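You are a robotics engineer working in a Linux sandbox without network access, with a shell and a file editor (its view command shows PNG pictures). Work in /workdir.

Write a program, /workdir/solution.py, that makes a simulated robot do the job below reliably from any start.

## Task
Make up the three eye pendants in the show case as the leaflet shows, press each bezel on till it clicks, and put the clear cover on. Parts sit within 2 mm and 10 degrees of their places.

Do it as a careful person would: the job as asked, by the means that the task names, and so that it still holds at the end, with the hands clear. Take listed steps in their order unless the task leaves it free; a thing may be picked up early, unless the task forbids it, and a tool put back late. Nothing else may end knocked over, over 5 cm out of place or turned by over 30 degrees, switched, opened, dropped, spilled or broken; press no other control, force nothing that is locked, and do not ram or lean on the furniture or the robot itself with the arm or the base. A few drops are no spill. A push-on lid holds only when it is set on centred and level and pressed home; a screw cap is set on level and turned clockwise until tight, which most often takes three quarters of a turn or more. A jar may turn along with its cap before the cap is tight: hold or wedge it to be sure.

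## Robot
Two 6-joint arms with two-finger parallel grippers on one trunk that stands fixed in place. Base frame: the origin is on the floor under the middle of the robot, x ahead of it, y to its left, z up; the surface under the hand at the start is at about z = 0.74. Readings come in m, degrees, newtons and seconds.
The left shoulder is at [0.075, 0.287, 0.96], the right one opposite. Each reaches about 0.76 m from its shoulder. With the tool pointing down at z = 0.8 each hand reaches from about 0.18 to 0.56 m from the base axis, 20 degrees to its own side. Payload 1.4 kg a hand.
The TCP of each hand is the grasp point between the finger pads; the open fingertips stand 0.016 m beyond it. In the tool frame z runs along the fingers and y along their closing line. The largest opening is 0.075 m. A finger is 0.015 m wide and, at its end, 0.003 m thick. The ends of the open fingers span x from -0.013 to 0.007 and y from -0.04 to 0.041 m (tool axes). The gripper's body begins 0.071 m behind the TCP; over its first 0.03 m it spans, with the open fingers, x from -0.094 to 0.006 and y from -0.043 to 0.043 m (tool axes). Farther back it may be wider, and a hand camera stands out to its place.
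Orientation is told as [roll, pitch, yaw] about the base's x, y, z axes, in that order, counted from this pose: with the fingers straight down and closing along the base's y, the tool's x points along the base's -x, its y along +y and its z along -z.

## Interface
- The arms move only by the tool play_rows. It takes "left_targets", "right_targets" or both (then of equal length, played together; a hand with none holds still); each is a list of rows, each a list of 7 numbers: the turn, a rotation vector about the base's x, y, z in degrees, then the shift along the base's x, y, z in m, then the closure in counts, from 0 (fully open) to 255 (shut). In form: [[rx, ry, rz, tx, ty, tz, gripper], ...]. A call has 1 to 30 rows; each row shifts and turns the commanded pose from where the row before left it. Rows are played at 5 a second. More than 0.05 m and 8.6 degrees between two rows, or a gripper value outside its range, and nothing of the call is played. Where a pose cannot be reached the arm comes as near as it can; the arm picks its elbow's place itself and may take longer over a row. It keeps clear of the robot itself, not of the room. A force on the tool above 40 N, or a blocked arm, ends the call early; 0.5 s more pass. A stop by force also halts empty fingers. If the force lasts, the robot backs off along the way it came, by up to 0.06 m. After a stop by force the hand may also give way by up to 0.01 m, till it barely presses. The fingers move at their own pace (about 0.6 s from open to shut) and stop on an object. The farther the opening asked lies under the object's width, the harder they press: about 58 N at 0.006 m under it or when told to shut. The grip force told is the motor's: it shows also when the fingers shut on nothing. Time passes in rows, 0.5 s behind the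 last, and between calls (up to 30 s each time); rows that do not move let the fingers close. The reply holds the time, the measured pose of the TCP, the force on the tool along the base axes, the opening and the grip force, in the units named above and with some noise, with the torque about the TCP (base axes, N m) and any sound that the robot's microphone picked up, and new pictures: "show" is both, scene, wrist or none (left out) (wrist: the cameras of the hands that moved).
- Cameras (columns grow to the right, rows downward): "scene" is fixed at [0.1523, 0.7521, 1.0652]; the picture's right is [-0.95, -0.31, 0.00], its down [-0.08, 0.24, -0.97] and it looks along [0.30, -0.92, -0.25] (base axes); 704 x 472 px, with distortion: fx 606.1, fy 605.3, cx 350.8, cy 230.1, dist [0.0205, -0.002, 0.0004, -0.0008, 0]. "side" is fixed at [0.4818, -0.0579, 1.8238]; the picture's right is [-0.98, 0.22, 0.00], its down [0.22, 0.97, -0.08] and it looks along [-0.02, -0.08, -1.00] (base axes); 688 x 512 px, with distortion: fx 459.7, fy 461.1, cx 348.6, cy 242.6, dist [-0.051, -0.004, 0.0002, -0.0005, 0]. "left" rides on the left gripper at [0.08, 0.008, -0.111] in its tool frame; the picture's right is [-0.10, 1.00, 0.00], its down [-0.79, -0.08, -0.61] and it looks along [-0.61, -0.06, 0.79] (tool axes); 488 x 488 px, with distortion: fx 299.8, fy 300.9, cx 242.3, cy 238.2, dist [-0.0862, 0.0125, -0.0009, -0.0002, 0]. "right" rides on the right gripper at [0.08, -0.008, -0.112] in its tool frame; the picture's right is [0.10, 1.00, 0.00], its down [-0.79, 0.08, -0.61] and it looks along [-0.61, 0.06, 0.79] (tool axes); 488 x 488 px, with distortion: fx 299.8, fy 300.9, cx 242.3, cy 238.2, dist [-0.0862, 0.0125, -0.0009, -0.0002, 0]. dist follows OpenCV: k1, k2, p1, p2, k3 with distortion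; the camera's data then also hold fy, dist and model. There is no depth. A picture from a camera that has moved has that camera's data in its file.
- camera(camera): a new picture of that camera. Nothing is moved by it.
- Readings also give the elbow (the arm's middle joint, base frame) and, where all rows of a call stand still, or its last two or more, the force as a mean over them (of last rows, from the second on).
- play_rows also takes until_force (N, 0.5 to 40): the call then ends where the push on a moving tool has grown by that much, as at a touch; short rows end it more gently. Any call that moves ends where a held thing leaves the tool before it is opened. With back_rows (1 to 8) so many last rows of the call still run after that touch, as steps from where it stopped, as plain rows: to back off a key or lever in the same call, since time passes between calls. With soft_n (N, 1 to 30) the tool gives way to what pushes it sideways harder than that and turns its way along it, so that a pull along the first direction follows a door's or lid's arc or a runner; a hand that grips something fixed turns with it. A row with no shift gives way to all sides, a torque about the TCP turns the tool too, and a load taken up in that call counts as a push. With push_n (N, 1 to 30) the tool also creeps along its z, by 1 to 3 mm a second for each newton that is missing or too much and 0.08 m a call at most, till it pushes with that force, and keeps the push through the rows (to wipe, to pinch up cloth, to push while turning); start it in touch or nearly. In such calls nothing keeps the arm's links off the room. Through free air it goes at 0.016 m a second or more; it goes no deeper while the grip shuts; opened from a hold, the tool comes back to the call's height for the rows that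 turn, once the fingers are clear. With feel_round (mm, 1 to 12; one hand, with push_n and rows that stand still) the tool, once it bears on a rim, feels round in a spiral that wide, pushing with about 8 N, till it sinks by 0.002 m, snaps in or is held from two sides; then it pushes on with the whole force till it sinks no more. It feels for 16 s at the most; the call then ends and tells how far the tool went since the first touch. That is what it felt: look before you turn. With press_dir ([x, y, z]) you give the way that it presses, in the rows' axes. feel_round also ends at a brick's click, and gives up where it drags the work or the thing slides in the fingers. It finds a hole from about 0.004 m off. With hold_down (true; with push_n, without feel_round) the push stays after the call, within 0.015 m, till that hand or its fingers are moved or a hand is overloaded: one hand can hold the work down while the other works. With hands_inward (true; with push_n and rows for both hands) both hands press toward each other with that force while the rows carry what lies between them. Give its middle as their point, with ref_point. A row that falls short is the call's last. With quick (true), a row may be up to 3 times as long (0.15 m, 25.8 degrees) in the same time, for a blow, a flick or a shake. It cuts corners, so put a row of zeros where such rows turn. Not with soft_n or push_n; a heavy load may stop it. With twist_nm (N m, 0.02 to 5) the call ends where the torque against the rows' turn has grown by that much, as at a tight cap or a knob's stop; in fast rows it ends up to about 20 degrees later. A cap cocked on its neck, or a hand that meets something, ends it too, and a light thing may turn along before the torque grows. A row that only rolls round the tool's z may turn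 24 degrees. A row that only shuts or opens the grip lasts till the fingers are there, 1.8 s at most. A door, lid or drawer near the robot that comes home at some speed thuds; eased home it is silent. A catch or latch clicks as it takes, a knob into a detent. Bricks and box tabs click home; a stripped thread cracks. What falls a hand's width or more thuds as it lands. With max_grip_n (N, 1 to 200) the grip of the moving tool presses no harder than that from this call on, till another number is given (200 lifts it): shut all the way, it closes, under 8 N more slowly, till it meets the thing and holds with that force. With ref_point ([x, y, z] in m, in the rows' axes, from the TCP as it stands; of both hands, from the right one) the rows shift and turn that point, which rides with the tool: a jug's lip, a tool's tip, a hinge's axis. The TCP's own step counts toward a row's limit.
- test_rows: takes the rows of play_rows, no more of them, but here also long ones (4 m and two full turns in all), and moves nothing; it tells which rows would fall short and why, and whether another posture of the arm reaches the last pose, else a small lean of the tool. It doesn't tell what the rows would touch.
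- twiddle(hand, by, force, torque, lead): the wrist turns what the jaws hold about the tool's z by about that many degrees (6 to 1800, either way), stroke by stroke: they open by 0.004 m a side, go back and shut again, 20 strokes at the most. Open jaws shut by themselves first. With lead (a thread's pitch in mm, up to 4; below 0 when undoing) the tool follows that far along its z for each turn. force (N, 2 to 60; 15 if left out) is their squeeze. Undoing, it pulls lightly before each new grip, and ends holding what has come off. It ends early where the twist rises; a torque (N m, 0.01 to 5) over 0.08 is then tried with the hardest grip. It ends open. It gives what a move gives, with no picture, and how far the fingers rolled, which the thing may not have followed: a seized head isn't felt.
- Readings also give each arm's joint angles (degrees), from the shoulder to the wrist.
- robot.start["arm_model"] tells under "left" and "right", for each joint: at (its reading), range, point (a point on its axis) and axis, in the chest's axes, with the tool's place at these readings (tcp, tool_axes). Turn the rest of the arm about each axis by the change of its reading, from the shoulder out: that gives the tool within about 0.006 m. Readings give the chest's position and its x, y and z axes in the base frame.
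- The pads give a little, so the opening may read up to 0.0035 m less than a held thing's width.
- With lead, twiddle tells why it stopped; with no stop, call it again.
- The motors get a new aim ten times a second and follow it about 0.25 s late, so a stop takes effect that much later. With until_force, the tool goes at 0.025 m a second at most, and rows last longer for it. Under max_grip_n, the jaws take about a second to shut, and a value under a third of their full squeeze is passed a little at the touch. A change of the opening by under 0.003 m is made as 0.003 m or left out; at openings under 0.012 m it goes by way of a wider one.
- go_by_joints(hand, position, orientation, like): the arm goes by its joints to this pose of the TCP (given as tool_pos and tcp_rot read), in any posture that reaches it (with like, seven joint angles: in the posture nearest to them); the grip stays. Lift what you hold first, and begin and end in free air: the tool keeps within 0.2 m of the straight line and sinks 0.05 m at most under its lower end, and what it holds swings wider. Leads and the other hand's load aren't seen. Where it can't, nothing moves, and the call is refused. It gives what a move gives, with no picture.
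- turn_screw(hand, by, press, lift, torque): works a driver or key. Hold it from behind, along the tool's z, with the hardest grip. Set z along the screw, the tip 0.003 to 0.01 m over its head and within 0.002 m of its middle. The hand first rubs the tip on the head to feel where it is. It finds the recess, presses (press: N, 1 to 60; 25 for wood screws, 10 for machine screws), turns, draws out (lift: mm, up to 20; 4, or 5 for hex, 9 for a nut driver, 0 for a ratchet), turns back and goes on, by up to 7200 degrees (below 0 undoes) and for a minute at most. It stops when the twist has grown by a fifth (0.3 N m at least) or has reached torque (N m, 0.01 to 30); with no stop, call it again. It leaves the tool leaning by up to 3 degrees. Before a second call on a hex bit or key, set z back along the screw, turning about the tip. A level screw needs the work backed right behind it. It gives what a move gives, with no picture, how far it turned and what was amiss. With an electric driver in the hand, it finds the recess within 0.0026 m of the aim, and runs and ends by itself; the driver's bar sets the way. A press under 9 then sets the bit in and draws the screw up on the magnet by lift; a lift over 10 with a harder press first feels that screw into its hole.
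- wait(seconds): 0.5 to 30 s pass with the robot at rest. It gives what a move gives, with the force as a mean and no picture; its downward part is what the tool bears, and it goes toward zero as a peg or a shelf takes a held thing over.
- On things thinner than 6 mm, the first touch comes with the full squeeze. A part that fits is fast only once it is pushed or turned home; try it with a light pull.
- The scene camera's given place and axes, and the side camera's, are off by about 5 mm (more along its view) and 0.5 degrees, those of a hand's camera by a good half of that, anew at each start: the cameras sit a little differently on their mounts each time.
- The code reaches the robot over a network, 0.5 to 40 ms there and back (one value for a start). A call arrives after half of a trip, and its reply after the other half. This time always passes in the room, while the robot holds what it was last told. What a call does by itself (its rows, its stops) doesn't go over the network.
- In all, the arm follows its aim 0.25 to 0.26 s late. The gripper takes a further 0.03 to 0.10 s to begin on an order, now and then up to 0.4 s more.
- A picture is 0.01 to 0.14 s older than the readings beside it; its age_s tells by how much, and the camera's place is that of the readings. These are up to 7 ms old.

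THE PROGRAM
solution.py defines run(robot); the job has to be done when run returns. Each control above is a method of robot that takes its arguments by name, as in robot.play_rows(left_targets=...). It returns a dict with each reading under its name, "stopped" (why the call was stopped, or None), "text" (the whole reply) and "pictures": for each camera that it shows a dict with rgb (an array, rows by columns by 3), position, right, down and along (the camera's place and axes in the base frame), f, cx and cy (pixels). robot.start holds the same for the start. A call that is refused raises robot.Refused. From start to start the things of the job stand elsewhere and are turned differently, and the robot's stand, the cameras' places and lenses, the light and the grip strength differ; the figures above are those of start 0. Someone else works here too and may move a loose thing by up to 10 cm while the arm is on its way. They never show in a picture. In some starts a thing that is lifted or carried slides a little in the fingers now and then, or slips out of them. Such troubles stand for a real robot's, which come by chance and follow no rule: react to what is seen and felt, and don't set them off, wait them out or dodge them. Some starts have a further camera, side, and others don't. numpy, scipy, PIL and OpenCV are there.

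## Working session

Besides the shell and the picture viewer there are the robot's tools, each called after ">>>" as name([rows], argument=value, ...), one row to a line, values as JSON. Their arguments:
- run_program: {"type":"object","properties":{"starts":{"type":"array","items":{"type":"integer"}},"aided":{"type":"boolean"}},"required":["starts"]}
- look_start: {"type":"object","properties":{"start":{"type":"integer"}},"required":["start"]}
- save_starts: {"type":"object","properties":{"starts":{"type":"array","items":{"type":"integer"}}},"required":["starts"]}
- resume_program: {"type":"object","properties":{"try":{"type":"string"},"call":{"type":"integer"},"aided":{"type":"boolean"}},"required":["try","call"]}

Start 0 reads:
time: 0.0
left_tool_pos: [0.2646, 0.0756, 0.9854]
left_tcp_rot: [0.2, -0.5, 0.0]
left_wrist_force: [-0.4, -0.5, 0.8]
left_moment: [0.0, 0.0, -0.04]
left_gripper_width: 0.0749
left_grasp_force: 0.0
left_joint angles: [42.3, 13.5, 0.0, 88.2, 78.0, 90.5, 42.3]
left_elbow: [0.1199, 0.2451, 1.2168]
right_tool_pos: [0.3304, -0.2154, 0.9985]
right_tcp_rot: [0.4, -0.1, 0.1]
right_wrist_force: [-0.3, -0.3, -1.2]
right_moment: [0.02, 0.01, 0.03]
right_gripper_width: 0.0749
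right_grasp_force: 0.1
right_joint angles: [14.9, 11.6, 0.0, 87.5, 80.6, 89.7, 14.8]
right_elbow: [0.1308, -0.2811, 1.219]
chest position: [0.0, 0.0001, 0.9599]
chest axes: [[1.0, -0.0002, 0.0], [0.0002, 1.0, 0.0], [0.0, 0.0, 1.0]]
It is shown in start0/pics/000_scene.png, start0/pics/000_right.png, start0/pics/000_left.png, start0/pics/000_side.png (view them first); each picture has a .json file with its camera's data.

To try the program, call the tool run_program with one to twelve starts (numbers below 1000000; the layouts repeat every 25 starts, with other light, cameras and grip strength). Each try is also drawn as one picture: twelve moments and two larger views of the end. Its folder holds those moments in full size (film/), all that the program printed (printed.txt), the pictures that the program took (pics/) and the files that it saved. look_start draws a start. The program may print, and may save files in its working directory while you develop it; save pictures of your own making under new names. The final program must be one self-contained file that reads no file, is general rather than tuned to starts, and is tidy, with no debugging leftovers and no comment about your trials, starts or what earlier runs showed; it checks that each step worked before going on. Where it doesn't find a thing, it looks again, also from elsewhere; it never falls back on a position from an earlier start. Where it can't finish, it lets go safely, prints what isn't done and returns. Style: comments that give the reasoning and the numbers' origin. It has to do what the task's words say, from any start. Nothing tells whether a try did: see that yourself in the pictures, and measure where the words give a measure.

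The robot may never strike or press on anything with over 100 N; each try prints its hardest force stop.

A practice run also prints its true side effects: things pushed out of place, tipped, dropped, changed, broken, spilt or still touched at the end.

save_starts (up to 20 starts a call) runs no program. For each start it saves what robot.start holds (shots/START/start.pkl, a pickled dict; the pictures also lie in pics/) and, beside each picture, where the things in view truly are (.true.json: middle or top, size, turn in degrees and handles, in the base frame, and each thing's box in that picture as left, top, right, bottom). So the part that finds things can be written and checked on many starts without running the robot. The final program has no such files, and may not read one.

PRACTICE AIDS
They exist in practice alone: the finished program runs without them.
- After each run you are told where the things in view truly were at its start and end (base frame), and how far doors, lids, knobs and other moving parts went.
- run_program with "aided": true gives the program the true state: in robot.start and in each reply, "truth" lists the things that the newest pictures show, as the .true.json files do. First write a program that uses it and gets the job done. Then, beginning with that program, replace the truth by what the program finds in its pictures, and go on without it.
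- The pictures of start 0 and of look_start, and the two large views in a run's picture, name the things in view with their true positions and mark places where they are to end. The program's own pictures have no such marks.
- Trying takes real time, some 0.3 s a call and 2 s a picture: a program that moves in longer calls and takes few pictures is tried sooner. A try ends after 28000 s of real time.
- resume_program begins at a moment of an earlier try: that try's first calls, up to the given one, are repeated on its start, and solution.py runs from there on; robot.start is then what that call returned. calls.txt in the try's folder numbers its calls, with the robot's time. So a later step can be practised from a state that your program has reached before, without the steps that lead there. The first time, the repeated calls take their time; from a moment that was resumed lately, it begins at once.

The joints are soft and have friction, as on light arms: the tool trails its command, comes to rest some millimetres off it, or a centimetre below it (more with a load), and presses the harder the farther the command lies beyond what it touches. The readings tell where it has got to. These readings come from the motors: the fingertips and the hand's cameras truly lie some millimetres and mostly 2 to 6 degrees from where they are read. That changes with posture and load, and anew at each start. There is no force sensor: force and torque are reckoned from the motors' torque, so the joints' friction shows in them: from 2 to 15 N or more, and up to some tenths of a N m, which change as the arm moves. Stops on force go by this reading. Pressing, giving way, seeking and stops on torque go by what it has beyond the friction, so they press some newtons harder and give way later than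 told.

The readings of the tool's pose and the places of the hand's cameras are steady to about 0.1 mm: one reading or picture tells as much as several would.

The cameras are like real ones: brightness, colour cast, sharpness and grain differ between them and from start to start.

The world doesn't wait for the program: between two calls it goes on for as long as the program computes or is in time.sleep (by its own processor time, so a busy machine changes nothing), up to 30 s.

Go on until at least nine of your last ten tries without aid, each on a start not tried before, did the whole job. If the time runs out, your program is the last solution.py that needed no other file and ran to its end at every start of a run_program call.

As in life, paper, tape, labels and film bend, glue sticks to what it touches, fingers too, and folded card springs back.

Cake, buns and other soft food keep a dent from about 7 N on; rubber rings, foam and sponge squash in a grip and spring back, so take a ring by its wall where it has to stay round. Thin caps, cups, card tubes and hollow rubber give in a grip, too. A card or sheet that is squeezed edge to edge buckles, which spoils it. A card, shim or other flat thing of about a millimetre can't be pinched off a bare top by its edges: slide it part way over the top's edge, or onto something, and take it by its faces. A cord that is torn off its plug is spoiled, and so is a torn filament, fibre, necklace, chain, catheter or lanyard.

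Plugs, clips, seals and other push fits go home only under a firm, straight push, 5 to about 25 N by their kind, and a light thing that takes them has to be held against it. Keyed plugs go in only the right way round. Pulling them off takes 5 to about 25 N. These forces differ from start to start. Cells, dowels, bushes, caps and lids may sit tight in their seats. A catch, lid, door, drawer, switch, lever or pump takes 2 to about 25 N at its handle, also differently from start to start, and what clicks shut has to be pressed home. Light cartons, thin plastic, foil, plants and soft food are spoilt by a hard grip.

```bash
cd /workdir; ls -laR . | head -50; for f in start0/pics/*.json; do echo $f; cat $f; echo; done
```

```text
.:
total 16
drwxr-xr-x  4 agent agent 4096 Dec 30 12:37 .
drwxr-xr-x 22 root  root  4096 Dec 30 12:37 ..
drwxr-xr-x  2 agent agent 4096 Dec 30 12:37 pics
drwxr-xr-x  3 agent agent 4096 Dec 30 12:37 start0

./pics:
total 8
drwxr-xr-x 2 agent agent 4096 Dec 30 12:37 .
drwxr-xr-x 4 agent agent 4096 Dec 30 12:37 ..

./start0:
total 12
drwxr-xr-x 3 agent agent 4096 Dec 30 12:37 .
drwxr-xr-x 4 agent agent 4096 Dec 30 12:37 ..
drwxr-xr-x 2 agent agent 4096 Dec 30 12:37 pics

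./start0/pics:
total 1460
drwxr-xr-x 2 agent agent   4096 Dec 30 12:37 .
drwxr-xr-x 3 agent agent   4096 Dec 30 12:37 ..
-rw-r--r-- 1 agent agent    279 Jan  1  1970 000_left.json
-rw-r--r-- 1 agent agent 279634 Jan  1  1970 000_left.png
-rw-r--r-- 1 agent agent    277 Jan  1  1970 000_right.json
-rw-r--r-- 1 agent agent 280198 Jan  1  1970 000_right.png
-rw-r--r-- 1 agent agent    276 Jan  1  1970 000_scene.json
-rw-r--r-- 1 agent agent 380961 Jan  1  1970 000_scene.png
-rw-r--r-- 1 agent agent    277 Jan  1  1970 000_side.json
-rw-r--r-- 1 agent agent 519837 Jan  1  1970 000_side.png
start0/pics/000_left.json
{"position": [0.1824, 0.0822, 1.0963], "right": [0.0979, 0.9952, 0.0027], "down": [0.7819, -0.0786, 0.6184], "along": [0.6156, -0.0584, -0.7859], "f": 299.8, "cx": 242.3, "cy": 238.2, "fy": 300.9, "dist": [-0.0862, 0.0125, -0.0009, -0.0002, 0], "model": "radial", "age_s": 0.024}
start0/pics/000_right.json
{"position": [0.2491, -0.2238, 1.1108], "right": [-0.0981, 0.9952, 0.0057], "down": [0.7859, 0.074, 0.614], "along": [0.6106, 0.0648, -0.7893], "f": 299.8, "cx": 242.3, "cy": 238.2, "fy": 300.9, "dist": [-0.0862, 0.0125, -0.0009, -0.0002, 0], "model": "radial", "age_s": 0.049}
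start0/pics/000_scene.json
{"position": [0.1523, 0.7521, 1.0652], "right": [-0.9513, -0.3082, 0.0], "down": [-0.0777, 0.2398, -0.9677], "along": [0.2982, -0.9206, -0.252], "f": 606.1, "cx": 350.8, "cy": 230.1, "fy": 605.3, "dist": [0.0205, -0.002, 0.0004, -0.0008, 0], "model": "radial", "age_s": 0.021}
start0/pics/000_side.json
{"position": [0.4818, -0.0579, 1.8238], "right": [-0.9751, 0.2216, 0.0], "down": [0.2209, 0.9721, -0.0788], "along": [-0.0175, -0.0768, -0.9969], "f": 459.7, "cx": 348.6, "cy": 242.6, "fy": 461.1, "dist": [-0.051, -0.004, 0.0002, -0.0005, 0], "model": "radial", "age_s": 0.027}
```

View /workdir/start0/pics/000_scene.png

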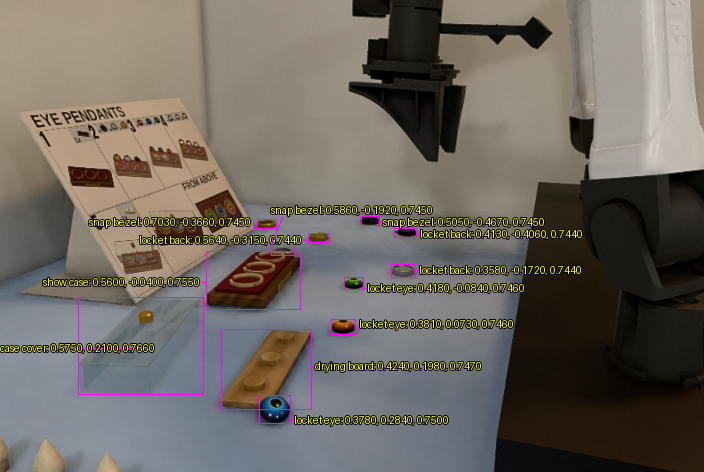

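View /workdir/start0/pics/000_right.png

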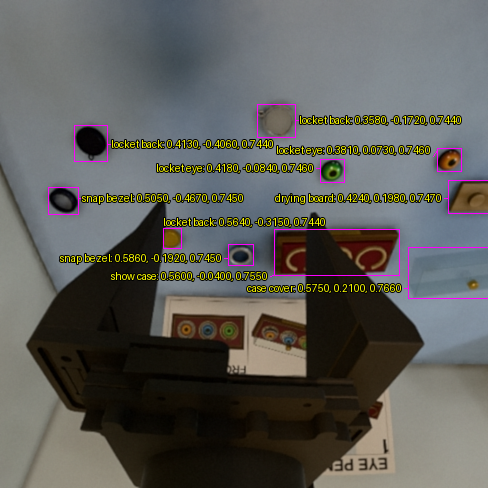

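View /workdir/start0/pics/000_left.png

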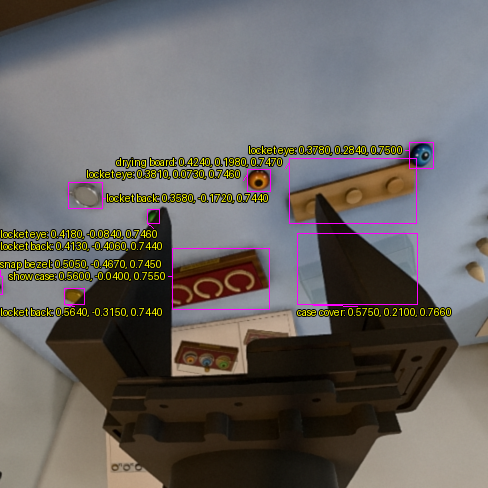

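View /workdir/start0/pics/000_side.png

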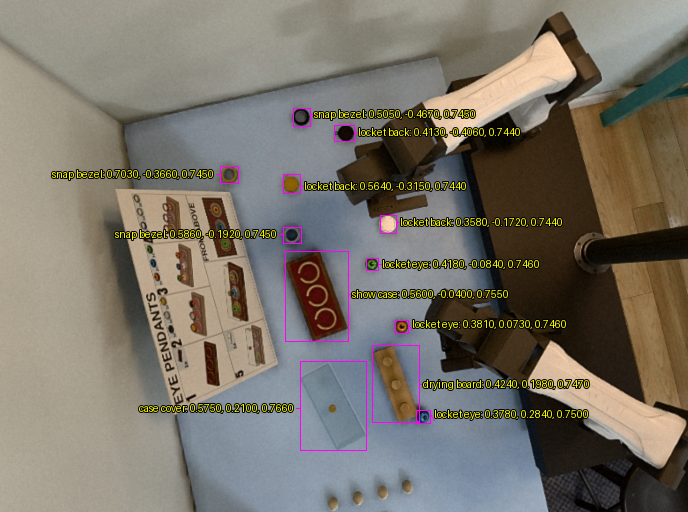

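>>> save_starts(starts=[0,1,2,3,4,5,6,7,8,9,10,11,12,13,14,15,16,17,18,19])

```text
shots/0: start.pkl, pics/000_scene.true.json, pics/000_right.true.json, pics/000_left.true.json, pics/000_side.true.json
shots/1: start.pkl, pics/000_scene.true.json, pics/000_right.true.json, pics/000_left.true.json, pics/000_side.true.json
shots/2: start.pkl, pics/000_scene.true.json, pics/000_right.true.json, pics/000_left.true.json, pics/000_side.true.json
shots/3: start.pkl, pics/000_scene.true.json, pics/000_right.true.json, pics/000_left.true.json, pics/000_side.true.json
shots/4: start.pkl, pics/000_scene.true.json, pics/000_right.true.json, pics/000_left.true.json, pics/000_side.true.json
shots/5: start.pkl, pics/000_scene.true.json, pics/000_right.true.json, pics/000_left.true.json, pics/000_side.true.json
shots/6: start.pkl, pics/000_scene.true.json, pics/000_right.true.json, pics/000_left.true.json, pics/000_side.true.json
shots/7: start.pkl, pics/000_scene.true.json, pics/000_right.true.json, pics/000_left.true.json, pics/000_side.true.json
shots/8: start.pkl, pics/000_scene.true.json, pics/000_right.true.json, pics/000_left.true.json, pics/000_side.true.json
shots/9: start.pkl, pics/000_scene.true.json, pics/000_right.true.json, pics/000_left.true.json, pics/000_side.true.json
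shots/10: start.pkl, pics/000_scene.true.json, pics/000_right.true.json, pics/000_left.true.json, pics/000_side.true.json
shots/11: start.pkl, pics/000_scene.true.json, pics/000_right.true.json, pics/000_left.true.json, pics/000_side.true.json
shots/12: start.pkl, pics/000_scene.true.json, pics/000_right.true.json, pics/000_left.true.json, pics/000_side.true.json
shots/13: start.pkl, pics/000_scene.true.json, pics/000_right.true.json, pics/000_left.true.json, pics/000_side.true.json
shots/14: start.pkl, pics/000_scene.true.json, pics/000_right.true.json, pics/000_left.true.json, pics/000_side.true.json
shots/15: start.pkl, pics/000_scene.true.json, pics/000_right.true.json, pics/000_left.true.json, pics/000_side.true.json
shots/16: start.pkl, pics/000_scene.true.json, pics/000_right.true.json, pics/000_left.true.json, pics/000_side.true.json
shots/17: start.pkl, pics/000_scene.true.json, pics/000_right.true.json, pics/000_left.true.json, pics/000_side.true.json
shots/18: start.pkl, pics/000_scene.true.json, pics/000_right.true.json, pics/000_left.true.json, pics/000_side.true.json
shots/19: start.pkl, pics/000_scene.true.json, pics/000_right.true.json, pics/000_left.true.json, pics/000_side.true.json
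```

```bash
cd /workdir; ls -R shots | head -40; nproc; free -g; python3 -c "import cv2, scipy, numpy, sys; print(cv2.__version__, scipy.__version__, numpy.__version__, sys.version)"; pip list 2>/dev/null | head -60
```

```text
shots:
0
1
10
11
12
13
14
15
16
17
18
19
2
3
4
5
6
7
8
9

shots/0:
pics
start.pkl

shots/0/pics:
000_left.json
000_left.png
000_left.true.json
000_right.json
000_right.png
000_right.true.json
000_scene.json
000_scene.png
000_scene.true.json
000_side.json
000_side.png
000_side.true.json

2
               total        used        free      shared  buff/cache   available
Mem:               3           0           3           0           0           3
Swap:              0           0           0
4.12.0 1.16.1 2.3.5 3.13.15 (main, Aug  5 2026, 12:25:43) [GCC 15.3.0]
```

>>> save_starts(starts=[20,21,22,23,24,25,26,27,28,29,30,31,32,33,34,35,36,37,38,39])

```text
shots/20: start.pkl, pics/000_scene.true.json, pics/000_right.true.json, pics/000_left.true.json, pics/000_side.true.json
shots/21: start.pkl, pics/000_scene.true.json, pics/000_right.true.json, pics/000_left.true.json, pics/000_side.true.json
shots/22: start.pkl, pics/000_scene.true.json, pics/000_right.true.json, pics/000_left.true.json, pics/000_side.true.json
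shots/23: start.pkl, pics/000_scene.true.json, pics/000_right.true.json, pics/000_left.true.json, pics/000_side.true.json
shots/24: start.pkl, pics/000_scene.true.json, pics/000_right.true.json, pics/000_left.true.json, pics/000_side.true.json
shots/25: start.pkl, pics/000_scene.true.json, pics/000_right.true.json, pics/000_left.true.json, pics/000_side.true.json
shots/26: start.pkl, pics/000_scene.true.json, pics/000_right.true.json, pics/000_left.true.json, pics/000_side.true.json
shots/27: start.pkl, pics/000_scene.true.json, pics/000_right.true.json, pics/000_left.true.json, pics/000_side.true.json
shots/28: start.pkl, pics/000_scene.true.json, pics/000_right.true.json, pics/000_left.true.json, pics/000_side.true.json
shots/29: start.pkl, pics/000_scene.true.json, pics/000_right.true.json, pics/000_left.true.json, pics/000_side.true.json
shots/30: start.pkl, pics/000_scene.true.json, pics/000_right.true.json, pics/000_left.true.json, pics/000_side.true.json
shots/31: start.pkl, pics/000_scene.true.json, pics/000_right.true.json, pics/000_left.true.json, pics/000_side.true.json
shots/32: start.pkl, pics/000_scene.true.json, pics/000_right.true.json, pics/000_left.true.json, pics/000_side.true.json
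shots/33: start.pkl, pics/000_scene.true.json, pics/000_right.true.json, pics/000_left.true.json, pics/000_side.true.json
shots/34: start.pkl, pics/000_scene.true.json, pics/000_right.true.json, pics/000_left.true.json, pics/000_side.true.json
shots/35: start.pkl, pics/000_scene.true.json, pics/000_right.true.json, pics/000_left.true.json, pics/000_side.true.json
shots/36: start.pkl, pics/000_scene.true.json, pics/000_right.true.json, pics/000_left.true.json, pics/000_side.true.json
shots/37: start.pkl, pics/000_scene.true.json, pics/000_right.true.json, pics/000_left.true.json, pics/000_side.true.json
shots/38: start.pkl, pics/000_scene.true.json, pics/000_right.true.json, pics/000_left.true.json, pics/000_side.true.json
shots/39: start.pkl, pics/000_scene.true.json, pics/000_right.true.json, pics/000_left.true.json, pics/000_side.true.json
```

```bash
cd /workdir; cat shots/0/pics/000_side.true.json; echo; python3 -c "
import pickle
s=pickle.load(open('shots/0/start.pkl','rb'))
for k,v in s.items():
    if k=='pictures':
        for c,p in v.items(): print(c,{a:(b.shape if hasattr(b,'shape') and b.ndim>1 else b) for a,b in p.items()})
    else: print(k,repr(v))
"
```

```text
{"time_s": 0.0, "things": [{"name": "show case", "centre": [0.56, -0.04, 0.755], "size": [0.192, 0.086, 0.03], "yaw": -82.0, "tilt": 0, "foot_top_z": [0.74, 0.77], "box": [285, 251, 348, 341]}, {"name": "locket back", "centre": [0.564, -0.315, 0.744], "size": [0.039, 0.048, 0.009], "yaw": -163.0, "tilt": 0, "foot_top_z": [0.74, 0.749], "box": [283, 174, 300, 193]}, {"name": "locket eye", "centre": [0.418, -0.084, 0.746], "size": [0.03, 0.03, 0.012], "yaw": -24.0, "tilt": 0, "foot_top_z": [0.74, 0.752], "box": [366, 258, 378, 270]}, {"name": "locket back", "centre": [0.358, -0.172, 0.744], "size":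 [0.039, 0.048, 0.009], "yaw": 165.0, "tilt": 0, "foot_top_z": [0.74, 0.749], "box": [380, 215, 396, 233]}, {"name": "locket eye", "centre": [0.378, 0.284, 0.75], "size": [0.03, 0.03, 0.012], "yaw": 85.0, "tilt": 20, "foot_top_z": [0.738, 0.763], "box": [416, 410, 430, 423]}, {"name": "locket back", "centre": [0.413, -0.406, 0.744], "size": [0.039, 0.048, 0.009], "yaw": -103.0, "tilt": 0, "foot_top_z": [0.74, 0.749], "box": [334, 125, 354, 141]}, {"name": "locket eye", "centre": [0.381, 0.073, 0.746], "size": [0.03, 0.03, 0.012], "yaw": 158.0, "tilt": 0, "foot_top_z": [0.74, 0.752], "box": [395, 320, 408, 333]}, {"name": "case cover", "centre": [0.575, 0.21, 0.766], "size": [0.182, 0.074, 0.052], "yaw": -75.0, "tilt": 0, "foot_top_z": [0.74, 0.791], "box": [300, 361, 366, 450]}, {"name": "snap bezel", "centre": [0.703, -0.366, 0.745], "size": [0.041, 0.041, 0.009], "yaw": -13.0, "tilt": 0, "foot_top_z": [0.74, 0.749], "box": [220, 166, 238, 183]}, {"name": "snap bezel", "centre": [0.586, -0.192, 0.745], "size": [0.041, 0.041, 0.009], "yaw": 145.0, "tilt": 0, "foot_top_z": [0.74, 0.749], "box": [283, 227, 301, 243]}, {"name": "snap bezel", "centre": [0.505, -0.467, 0.745], "size": [0.041, 0.041, 0.009], "yaw": -143.0, "tilt": 0, "foot_top_z": [0.74, 0.749], "box": [293, 108, 310, 126]}, {"name": "drying board", "centre": [0.424, 0.198, 0.747], "size": [0.17, 0.05, 0.015], "yaw": -82.0, "tilt": 0, "foot_top_z": [0.74, 0.755], "box": [372, 345, 419, 422]}]}
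stopped None
text 'time: 0.0\nleft_tool_pos: [0.2646, 0.0756, 0.9854]\nleft_tcp_rot: [0.2, -0.5, 0.0]\nleft_wrist_force: [-0.4, -0.5, 0.8]\nleft_moment: [0.0, 0.0, -0.04]\nleft_gripper_width: 0.0749\nleft_grasp_force: 0.0\nleft_joint angles: [42.3, 13.5, 0.0, 88.2, 78.0, 90.5, 42.3]\nleft_elbow: [0.1199, 0.2451, 1.2168]\nright_tool_pos: [0.3304, -0.2154, 0.9985]\nright_tcp_rot: [0.4, -0.1, 0.1]\nright_wrist_force: [-0.3, -0.3, -1.2]\nright_moment: [0.02, 0.01, 0.03]\nright_gripper_width: 0.0749\nright_grasp_force: 0.1\nright_joint angles: [14.9, 11.6, 0.0, 87.5, 80.6, 89.7, 14.8]\nright_elbow: [0.1308, -0.2811, 1.219]\nchest position: [0.0, 0.0001, 0.9599]\nchest axes: [[1.0, -0.0002, 0.0], [0.0002, 1.0, 0.0], [0.0, 0.0, 1.0]]'
time 0.0
left_tool_pos [0.2646, 0.0756, 0.9854]
left_tcp_rot [0.2, -0.5, 0.0]
left_wrist_force [-0.4, -0.5, 0.8]
left_moment [0.0, 0.0, -0.04]
left_gripper_width 0.0749
left_grasp_force 0.0
left_joint angles [42.3, 13.5, 0.0, 88.2, 78.0, 90.5, 42.3]
left_elbow [0.1199, 0.2451, 1.2168]
right_tool_pos [0.3304, -0.2154, 0.9985]
right_tcp_rot [0.4, -0.1, 0.1]
right_wrist_force [-0.3, -0.3, -1.2]
right_moment [0.02, 0.01, 0.03]
right_gripper_width 0.0749
right_grasp_force 0.1
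right_joint angles [14.9, 11.6, 0.0, 87.5, 80.6, 89.7, 14.8]
right_elbow [0.1308, -0.2811, 1.219]
chest position [0.0, 0.0001, 0.9599]
chest axes [[1.0, -0.0002, 0.0], [0.0002, 1.0, 0.0], [0.0, 0.0, 1.0]]
scene {'position': array([0.1523, 0.7521, 1.0652]), 'right': array([-0.9513, -0.3082,  0.    ]), 'down': array([-0.0777,  0.2398, -0.9677]), 'along': array([ 0.2982, -0.9206, -0.252 ]), 'f': 606.1, 'cx': 350.8, 'cy': 230.1, 'fy': 605.3, 'dist': array([ 0.0205, -0.002 ,  0.0004, -0.0008,  0.    ]), 'model': 'radial', 'age_s': 0.021, 'rgb': (472, 704, 3)}
right {'position': array([ 0.2491, -0.2238,  1.1108]), 'right': array([-0.0981,  0.9952,  0.0057]), 'down': array([0.7859, 0.074 , 0.614 ]), 'along': array([ 0.6106,  0.0648, -0.7893]), 'f': 299.8, 'cx': 242.3, 'cy': 238.2, 'fy': 300.9, 'dist': array([-0.0862,  0.0125, -0.0009, -0.0002,  0.    ]), 'model': 'radial', 'age_s': 0.049, 'rgb': (488, 488, 3)}
left {'position': array([0.1824, 0.0822, 1.0963]), 'right': array([0.0979, 0.9952, 0.0027]), 'down': array([ 0.7819, -0.0786,  0.6184]), 'along': array([ 0.6156, -0.0584, -0.7859]), 'f': 299.8, 'cx': 242.3, 'cy': 238.2, 'fy': 300.9, 'dist': array([-0.0862,  0.0125, -0.0009, -0.0002,  0.    ]), 'model': 'radial', 'age_s': 0.024, 'rgb': (488, 488, 3)}
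side {'position': array([ 0.4818, -0.0579,  1.8238]), 'right': array([-0.9751,  0.2216,  0.    ]), 'down': array([ 0.2209,  0.9721, -0.0788]), 'along': array([-0.0175, -0.0768, -0.9969]), 'f': 459.7, 'cx': 348.6, 'cy': 242.6, 'fy': 461.1, 'dist': array([-0.051 , -0.004 ,  0.0002, -0.0005,  0.    ]), 'model': 'radial', 'age_s': 0.027, 'rgb': (512, 688, 3)}
arm_model {'left': {'at': [42.3, 13.49, 0.0, 88.19, 78.04, 90.47, 42.29], 'range': [[-148.0, 173.0], [-88.0, 118.0], [0.0, 0.0], [2.0, 175.0], [-88.0, 88.0], [2.0, 178.0], [-118.0, 118.0]], 'point': [[0.06, 0.3, -0.0409], [0.0748, 0.2865, 0.0], [0.0748, 0.2865, 0.0], [0.1203, 0.2451, 0.2567], [0.3068, 0.0754, 0.2659], [0.3363, 0.0486, 0.192], [0.3074, 0.0753, 0.1566]], 'axis': [[0.0, 0.0, -1.0], [0.673, 0.7396, 0.0], [0.0, 0.0, 0.0], [0.673, 0.7396, 0.0], [0.673, 0.7396, 0.0], [0.7396, -0.673, 0.0049], [-0.0092, -0.0028, 1.0]], 'slides': [False, False, False, False, False, False, False], 'tcp': [0.2646, 0.0757, 0.0252], 'tool_axes': [[-1.0, 0.0001, -0.0092], [0.0001, 1.0, 0.0028], [0.0092, 0.0028, -1.0]]}, 'right': {'at': [14.91, 11.6, 0.0, 87.51, 80.64, 89.65, 14.82], 'range': [[-148.0, 173.0], [-88.0, 118.0], [0.0, 0.0], [2.0, 175.0], [-88.0, 88.0], [2.0, 178.0], [-118.0, 118.0]], 'point': [[0.06, -0.3, -0.0409], [0.0793, -0.2948, 0.0], [0.0793, -0.2948, 0.0], [0.1306, -0.2812, 0.2586], [0.3736, -0.2165, 0.279], [0.4121, -0.2063, 0.2052], [0.374, -0.2162, 0.1697]], 'axis': [[0.0, 0.0, 1.0], [-0.2572, 0.9664, 0.0], [0.0, 0.0, 0.0], [-0.2572, 0.9664, 0.0], [-0.2572, 0.9664, 0.0], [-0.9663, -0.2572, -0.0042], [0.0025, 0.007, -1.0]], 'slides': [False, False, False, False, False, False, False], 'tcp': [0.3303, -0.2154, 0.0386], 'tool_axes': [[-1.0, -0.0015, -0.0025], [-0.0016, 1.0, 0.007], [0.0025, 0.007, -1.0]]}}
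```

```bash
cd /workdir; mkdir -p tmp; cat > sheet.py <<'E'
import sys, cv2, numpy as np
def sheet(files, out, cols=3, scale=1.0, labels=None):
    ims=[cv2.imread(f) if isinstance(f,str) else f for f in files]
    ims=[cv2.resize(i,None,fx=scale,fy=scale,interpolation=cv2.INTER_AREA if scale<1 else cv2.INTER_CUBIC) for i in ims]
    h=max(i.shape[0] for i in ims); w=max(i.shape[1] for i in ims)
    rows=(len(ims)+cols-1)//cols
    S=np.zeros((rows*h,cols*w,3),np.uint8)
    for k,i in enumerate(ims):
        r,c=divmod(k,cols); S[r*h:r*h+i.shape[0],c*w:c*w+i.shape[1]]=i
        if labels: cv2.putText(S,str(labels[k]),(c*w+4,r*h+16),0,0.55,(0,255,255),1,cv2.LINE_AA)
    cv2.imwrite(out,S)
E
python3 -c "
from sheet import *
sheet([f'shots/{i}/pics/000_side.png' for i in range(1,7)],'tmp/a.png',3,0.9,list(range(1,7)))
sheet([f'shots/{i}/pics/000_scene.png' for i in range(1,7)],'tmp/b.png',3,0.9,list(range(1,7)))
"
python3 - <<'E'
import json,pickle
for i in range(25):
    s=pickle.load(open(f'/workdir/shots/{i}/start.pkl','rb'))
    T={}
    for c in s['pictures']:
        for t in json.load(open(f'/workdir/shots/{i}/pics/000_{c}.true.json'))['things']:
            T[(t['name'],tuple(t['centre']))]=t
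    print(i,list(s['pictures']), s['chest position'])
    for k in sorted(T):
        t=T[k]
        if t['name'] in('show case','case cover','drying board') or i<3: print('    ',t['name'],t['centre'],t['size'],t['yaw'],t['tilt'])
E
```

```text
0 ['scene', 'right', 'left', 'side'] [0.0, 0.0001, 0.9599]
     case cover [0.575, 0.21, 0.766] [0.182, 0.074, 0.052] -75.0 0
     drying board [0.424, 0.198, 0.747] [0.17, 0.05, 0.015] -82.0 0
     locket back [0.358, -0.172, 0.744] [0.039, 0.048, 0.009] 165.0 0
     locket back [0.413, -0.406, 0.744] [0.039, 0.048, 0.009] -103.0 0
     locket back [0.564, -0.315, 0.744] [0.039, 0.048, 0.009] -163.0 0
     locket eye [0.378, 0.284, 0.75] [0.03, 0.03, 0.012] 85.0 20
     locket eye [0.381, 0.073, 0.746] [0.03, 0.03, 0.012] 158.0 0
     locket eye [0.418, -0.084, 0.746] [0.03, 0.03, 0.012] -24.0 0
     show case [0.56, -0.04, 0.755] [0.192, 0.086, 0.03] -82.0 0
     snap bezel [0.505, -0.467, 0.745] [0.041, 0.041, 0.009] -143.0 0
     snap bezel [0.586, -0.192, 0.745] [0.041, 0.041, 0.009] 145.0 0
     snap bezel [0.703, -0.366, 0.745] [0.041, 0.041, 0.009] -13.0 0
1 ['scene', 'right', 'left', 'side'] [0.0, 0.0001, 0.9598]
     case cover [0.643, 0.374, 0.766] [0.182, 0.074, 0.052] -20.0 0
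     clay horn [0.45, 0.53, 0.76] [0.022, 0.022, 0.04] -90.0 0
     clay horn [0.508, 0.53, 0.76] [0.022, 0.022, 0.04] -90.0 0
     drying board [0.46, 0.285, 0.747] [0.17, 0.05, 0.015] -90.0 0
     locket back [0.363, -0.212, 0.744] [0.039, 0.048, 0.009] 84.0 0
     locket back [0.461, 0.021, 0.744] [0.039, 0.048, 0.009] -108.0 0
     locket back [0.599, -0.244, 0.744] [0.039, 0.048, 0.009] 87.0 0
     locket eye [0.37, 0.068, 0.746] [0.03, 0.03, 0.012] 81.0 0
     locket eye [0.452, 0.139, 0.746] [0.03, 0.03, 0.012] -128.0 0
     locket eye [0.588, 0.269, 0.746] [0.03, 0.03, 0.012] -84.0 0
     show case [0.563, -0.002, 0.755] [0.192, 0.086, 0.03] -88.0 0
     snap bezel [0.385, -0.086, 0.745] [0.041, 0.041, 0.009] 148.0 0
     snap bezel [0.481, -0.241, 0.745] [0.041, 0.041, 0.009] 22.0 0
     snap bezel [0.511, -0.159, 0.745] [0.041, 0.041, 0.009] 132.0 0
2 ['scene', 'right', 'left', 'side'] [0.0, 0.0, 0.96]
     case cover [0.628, 0.287, 0.766] [0.182, 0.074, 0.052] -102.0 0
     drying board [0.518, 0.324, 0.747] [0.17, 0.05, 0.015] -92.0 0
     locket back [0.466, 0.002, 0.744] [0.039, 0.048, 0.009] -161.0 0
     locket back [0.478, -0.356, 0.744] [0.039, 0.048, 0.009] -146.0 0
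     locket back [0.54, -0.092, 0.744] [0.039, 0.048, 0.009] 77.0 0
     locket eye [0.433, 0.071, 0.746] [0.03, 0.03, 0.012] 10.0 0
     locket eye [0.459, 0.214, 0.746] [0.03, 0.03, 0.012] 144.0 0
     locket eye [0.472, 0.426, 0.746] [0.03, 0.03, 0.012] 115.0 0
     show case [0.627, 0.059, 0.755] [0.192, 0.086, 0.03] -107.0 0
     snap bezel [0.371, -0.196, 0.745] [0.041, 0.041, 0.009] -12.0 0
     snap bezel [0.414, -0.114, 0.745] [0.041, 0.041, 0.009] -105.0 0
     snap bezel [0.688, -0.268, 0.745] [0.041, 0.041, 0.009] 62.0 0
3 ['scene', 'right', 'left', 'side'] [0.0, 0.0, 0.9599]
     case cover [0.696, 0.094, 0.766] [0.182, 0.074, 0.052] -80.0 0
     drying board [0.51, 0.235, 0.747] [0.17, 0.05, 0.015] -90.0 0
     show case [0.549, 0.036, 0.755] [0.192, 0.086, 0.03] -90.0 0
4 ['scene', 'right', 'left', 'side'] [-0.0001, -0.0001, 0.9599]
     case cover [0.637, 0.412, 0.766] [0.182, 0.074, 0.052] -147.0 0
     drying board [0.436, 0.299, 0.747] [0.17, 0.05, 0.015] -122.0 0
     show case [0.597, 0.033, 0.755] [0.192, 0.086, 0.03] -112.0 0
5 ['scene', 'right', 'left', 'side'] [0.0001, -0.0001, 0.9599]
     case cover [0.614, 0.357, 0.766] [0.182, 0.074, 0.052] -64.0 0
     drying board [0.487, 0.299, 0.747] [0.17, 0.05, 0.015] -80.0 0
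     show case [0.439, 0.063, 0.755] [0.192, 0.086, 0.03] -21.0 0
6 ['scene', 'right', 'left', 'side'] [0.0001, 0.0002, 0.96]
     case cover [0.579, 0.082, 0.766] [0.182, 0.074, 0.052] 123.0 0
     drying board [0.46, 0.185, 0.747] [0.17, 0.05, 0.015] -90.0 0
     show case [0.546, -0.124, 0.755] [0.192, 0.086, 0.03] 34.0 0
7 ['scene', 'right', 'left', 'side'] [-0.0, 0.0, 0.9598]
     case cover [0.63, 0.312, 0.766] [0.182, 0.074, 0.052] 165.0 0
     drying board [0.435, 0.254, 0.747] [0.17, 0.05, 0.015] -67.0 0
     show case [0.553, -0.105, 0.755] [0.192, 0.086, 0.03] -98.0 0
8 ['scene', 'right', 'left', 'side'] [0.0002, 0.0001, 0.96]
     case cover [0.639, 0.238, 0.766] [0.182, 0.074, 0.052] -22.0 0
     drying board [0.42, 0.223, 0.747] [0.17, 0.05, 0.015] -117.0 0
     show case [0.484, -0.046, 0.755] [0.192, 0.086, 0.03] 93.0 0
9 ['scene', 'right', 'left', 'side'] [0.0001, -0.0, 0.96]
     case cover [0.676, 0.368, 0.766] [0.182, 0.074, 0.052] 122.0 0
     drying board [0.46, 0.285, 0.747] [0.17, 0.05, 0.015] -90.0 0
     show case [0.377, 0.059, 0.755] [0.192, 0.086, 0.03] 103.0 0
10 ['scene', 'right', 'left', 'side'] [-0.0001, -0.0, 0.9601]
     case cover [0.649, 0.266, 0.766] [0.182, 0.074, 0.052] 86.0 0
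     drying board [0.511, 0.242, 0.747] [0.17, 0.05, 0.015] -104.0 0
     show case [0.417, 0.065, 0.755] [0.192, 0.086, 0.03] -174.0 0
11 ['scene', 'right', 'left', 'side'] [0.0001, -0.0001, 0.96]
     case cover [0.602, 0.201, 0.766] [0.182, 0.074, 0.052] -88.0 0
     drying board [0.471, 0.226, 0.747] [0.17, 0.05, 0.015] -70.0 0
     show case [0.315, 0.063, 0.755] [0.192, 0.086, 0.03] -94.0 0
12 ['scene', 'right', 'left', 'side'] [-0.0003, -0.0001, 0.9599]
     case cover [0.606, 0.276, 0.766] [0.182, 0.074, 0.052] -83.0 0
     drying board [0.46, 0.185, 0.747] [0.17, 0.05, 0.015] -90.0 0
     show case [0.506, 0.008, 0.755] [0.192, 0.086, 0.03] 11.0 0
13 ['scene', 'right', 'left', 'side'] [0.0, 0.0002, 0.96]
     case cover [0.657, 0.231, 0.766] [0.182, 0.074, 0.052] 83.0 0
     drying board [0.51, 0.235, 0.747] [0.17, 0.05, 0.015] -90.0 0
     show case [0.471, -0.042, 0.755] [0.192, 0.086, 0.03] 178.0 0
14 ['scene', 'right', 'left', 'side'] [-0.0, -0.0002, 0.9602]
     case cover [0.529, 0.119, 0.766] [0.182, 0.074, 0.052] 13.0 0
     drying board [0.46, 0.285, 0.747] [0.17, 0.05, 0.015] -90.0 0
     show case [0.568, -0.021, 0.755] [0.192, 0.086, 0.03] 7.0 0
15 ['scene', 'right', 'left', 'side'] [0.0, 0.0001, 0.9599]
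     case cover [0.582, 0.177, 0.766] [0.182, 0.074, 0.052] -108.0 0
     drying board [0.435, 0.213, 0.747] [0.17, 0.05, 0.015] -125.0 0
     show case [0.323, -0.07, 0.755] [0.192, 0.086, 0.03] -3.0 0
16 ['scene', 'right', 'left', 'side'] [0.0, -0.0001, 0.9599]
     case cover [0.686, 0.209, 0.766] [0.182, 0.074, 0.052] -90.0 0
     drying board [0.38, 0.064, 0.747] [0.17, 0.05, 0.015] -78.0 0
     show case [0.626, -0.072, 0.755] [0.192, 0.086, 0.03] -48.0 0
17 ['scene', 'right', 'left', 'side'] [-0.0001, -0.0001, 0.9599]
     case cover [0.575, 0.31, 0.766] [0.182, 0.074, 0.052] -89.0 0
     drying board [0.425, 0.275, 0.747] [0.17, 0.05, 0.015] -61.0 0
     show case [0.507, 0.032, 0.755] [0.192, 0.086, 0.03] -178.0 0
18 ['scene', 'right', 'left', 'side'] [0.0001, -0.0001, 0.96]
     case cover [0.351, -0.016, 0.766] [0.182, 0.074, 0.052] 67.0 0
     drying board [0.505, 0.209, 0.747] [0.17, 0.05, 0.015] -82.0 0
     show case [0.347, -0.203, 0.755] [0.192, 0.086, 0.03] -3.0 0
19 ['scene', 'right', 'left', 'side'] [-0.0001, 0.0001, 0.9599]
     case cover [0.548, 0.142, 0.766] [0.182, 0.074, 0.052] 95.0 0
     drying board [0.46, 0.085, 0.747] [0.17, 0.05, 0.015] -90.0 0
     show case [0.361, -0.162, 0.755] [0.192, 0.086, 0.03] 74.0 0
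20 ['scene', 'right', 'left', 'side'] [0.0001, 0.0001, 0.9599]
     case cover [0.567, 0.182, 0.766] [0.182, 0.074, 0.052] -100.0 0
     show case [0.525, -0.07, 0.755] [0.192, 0.086, 0.03] -81.0 0
21 ['scene', 'right', 'left', 'side'] [0.0001, -0.0002, 0.9601]
     case cover [0.574, 0.295, 0.766] [0.182, 0.074, 0.052] 112.0 0
     show case [0.431, -0.052, 0.755] [0.192, 0.086, 0.03] -172.0 0
22 ['scene', 'right', 'left', 'side'] [-0.0001, 0.0001, 0.96]
     case cover [0.577, 0.348, 0.766] [0.182, 0.074, 0.052] 65.0 0
     drying board [0.46, 0.285, 0.747] [0.17, 0.05, 0.015] -90.0 0
     show case [0.572, -0.007, 0.755] [0.192, 0.086, 0.03] 94.0 0
23 ['scene', 'right', 'left', 'side'] [0.0, -0.0001, 0.9601]
     case cover [0.667, 0.139, 0.766] [0.182, 0.074, 0.052] -103.0 0
     drying board [0.508, 0.038, 0.747] [0.17, 0.05, 0.015] -89.0 0
     show case [0.556, -0.166, 0.755] [0.192, 0.086, 0.03] -85.0 0
24 ['scene', 'right', 'left', 'side'] [-0.0, -0.0001, 0.9601]
     case cover [0.634, 0.232, 0.766] [0.182, 0.074, 0.052] -102.0 0
     drying board [0.46, 0.185, 0.747] [0.17, 0.05, 0.015] -90.0 0
     show case [0.541, -0.059, 0.755] [0.192, 0.086, 0.03] -78.0 0
```

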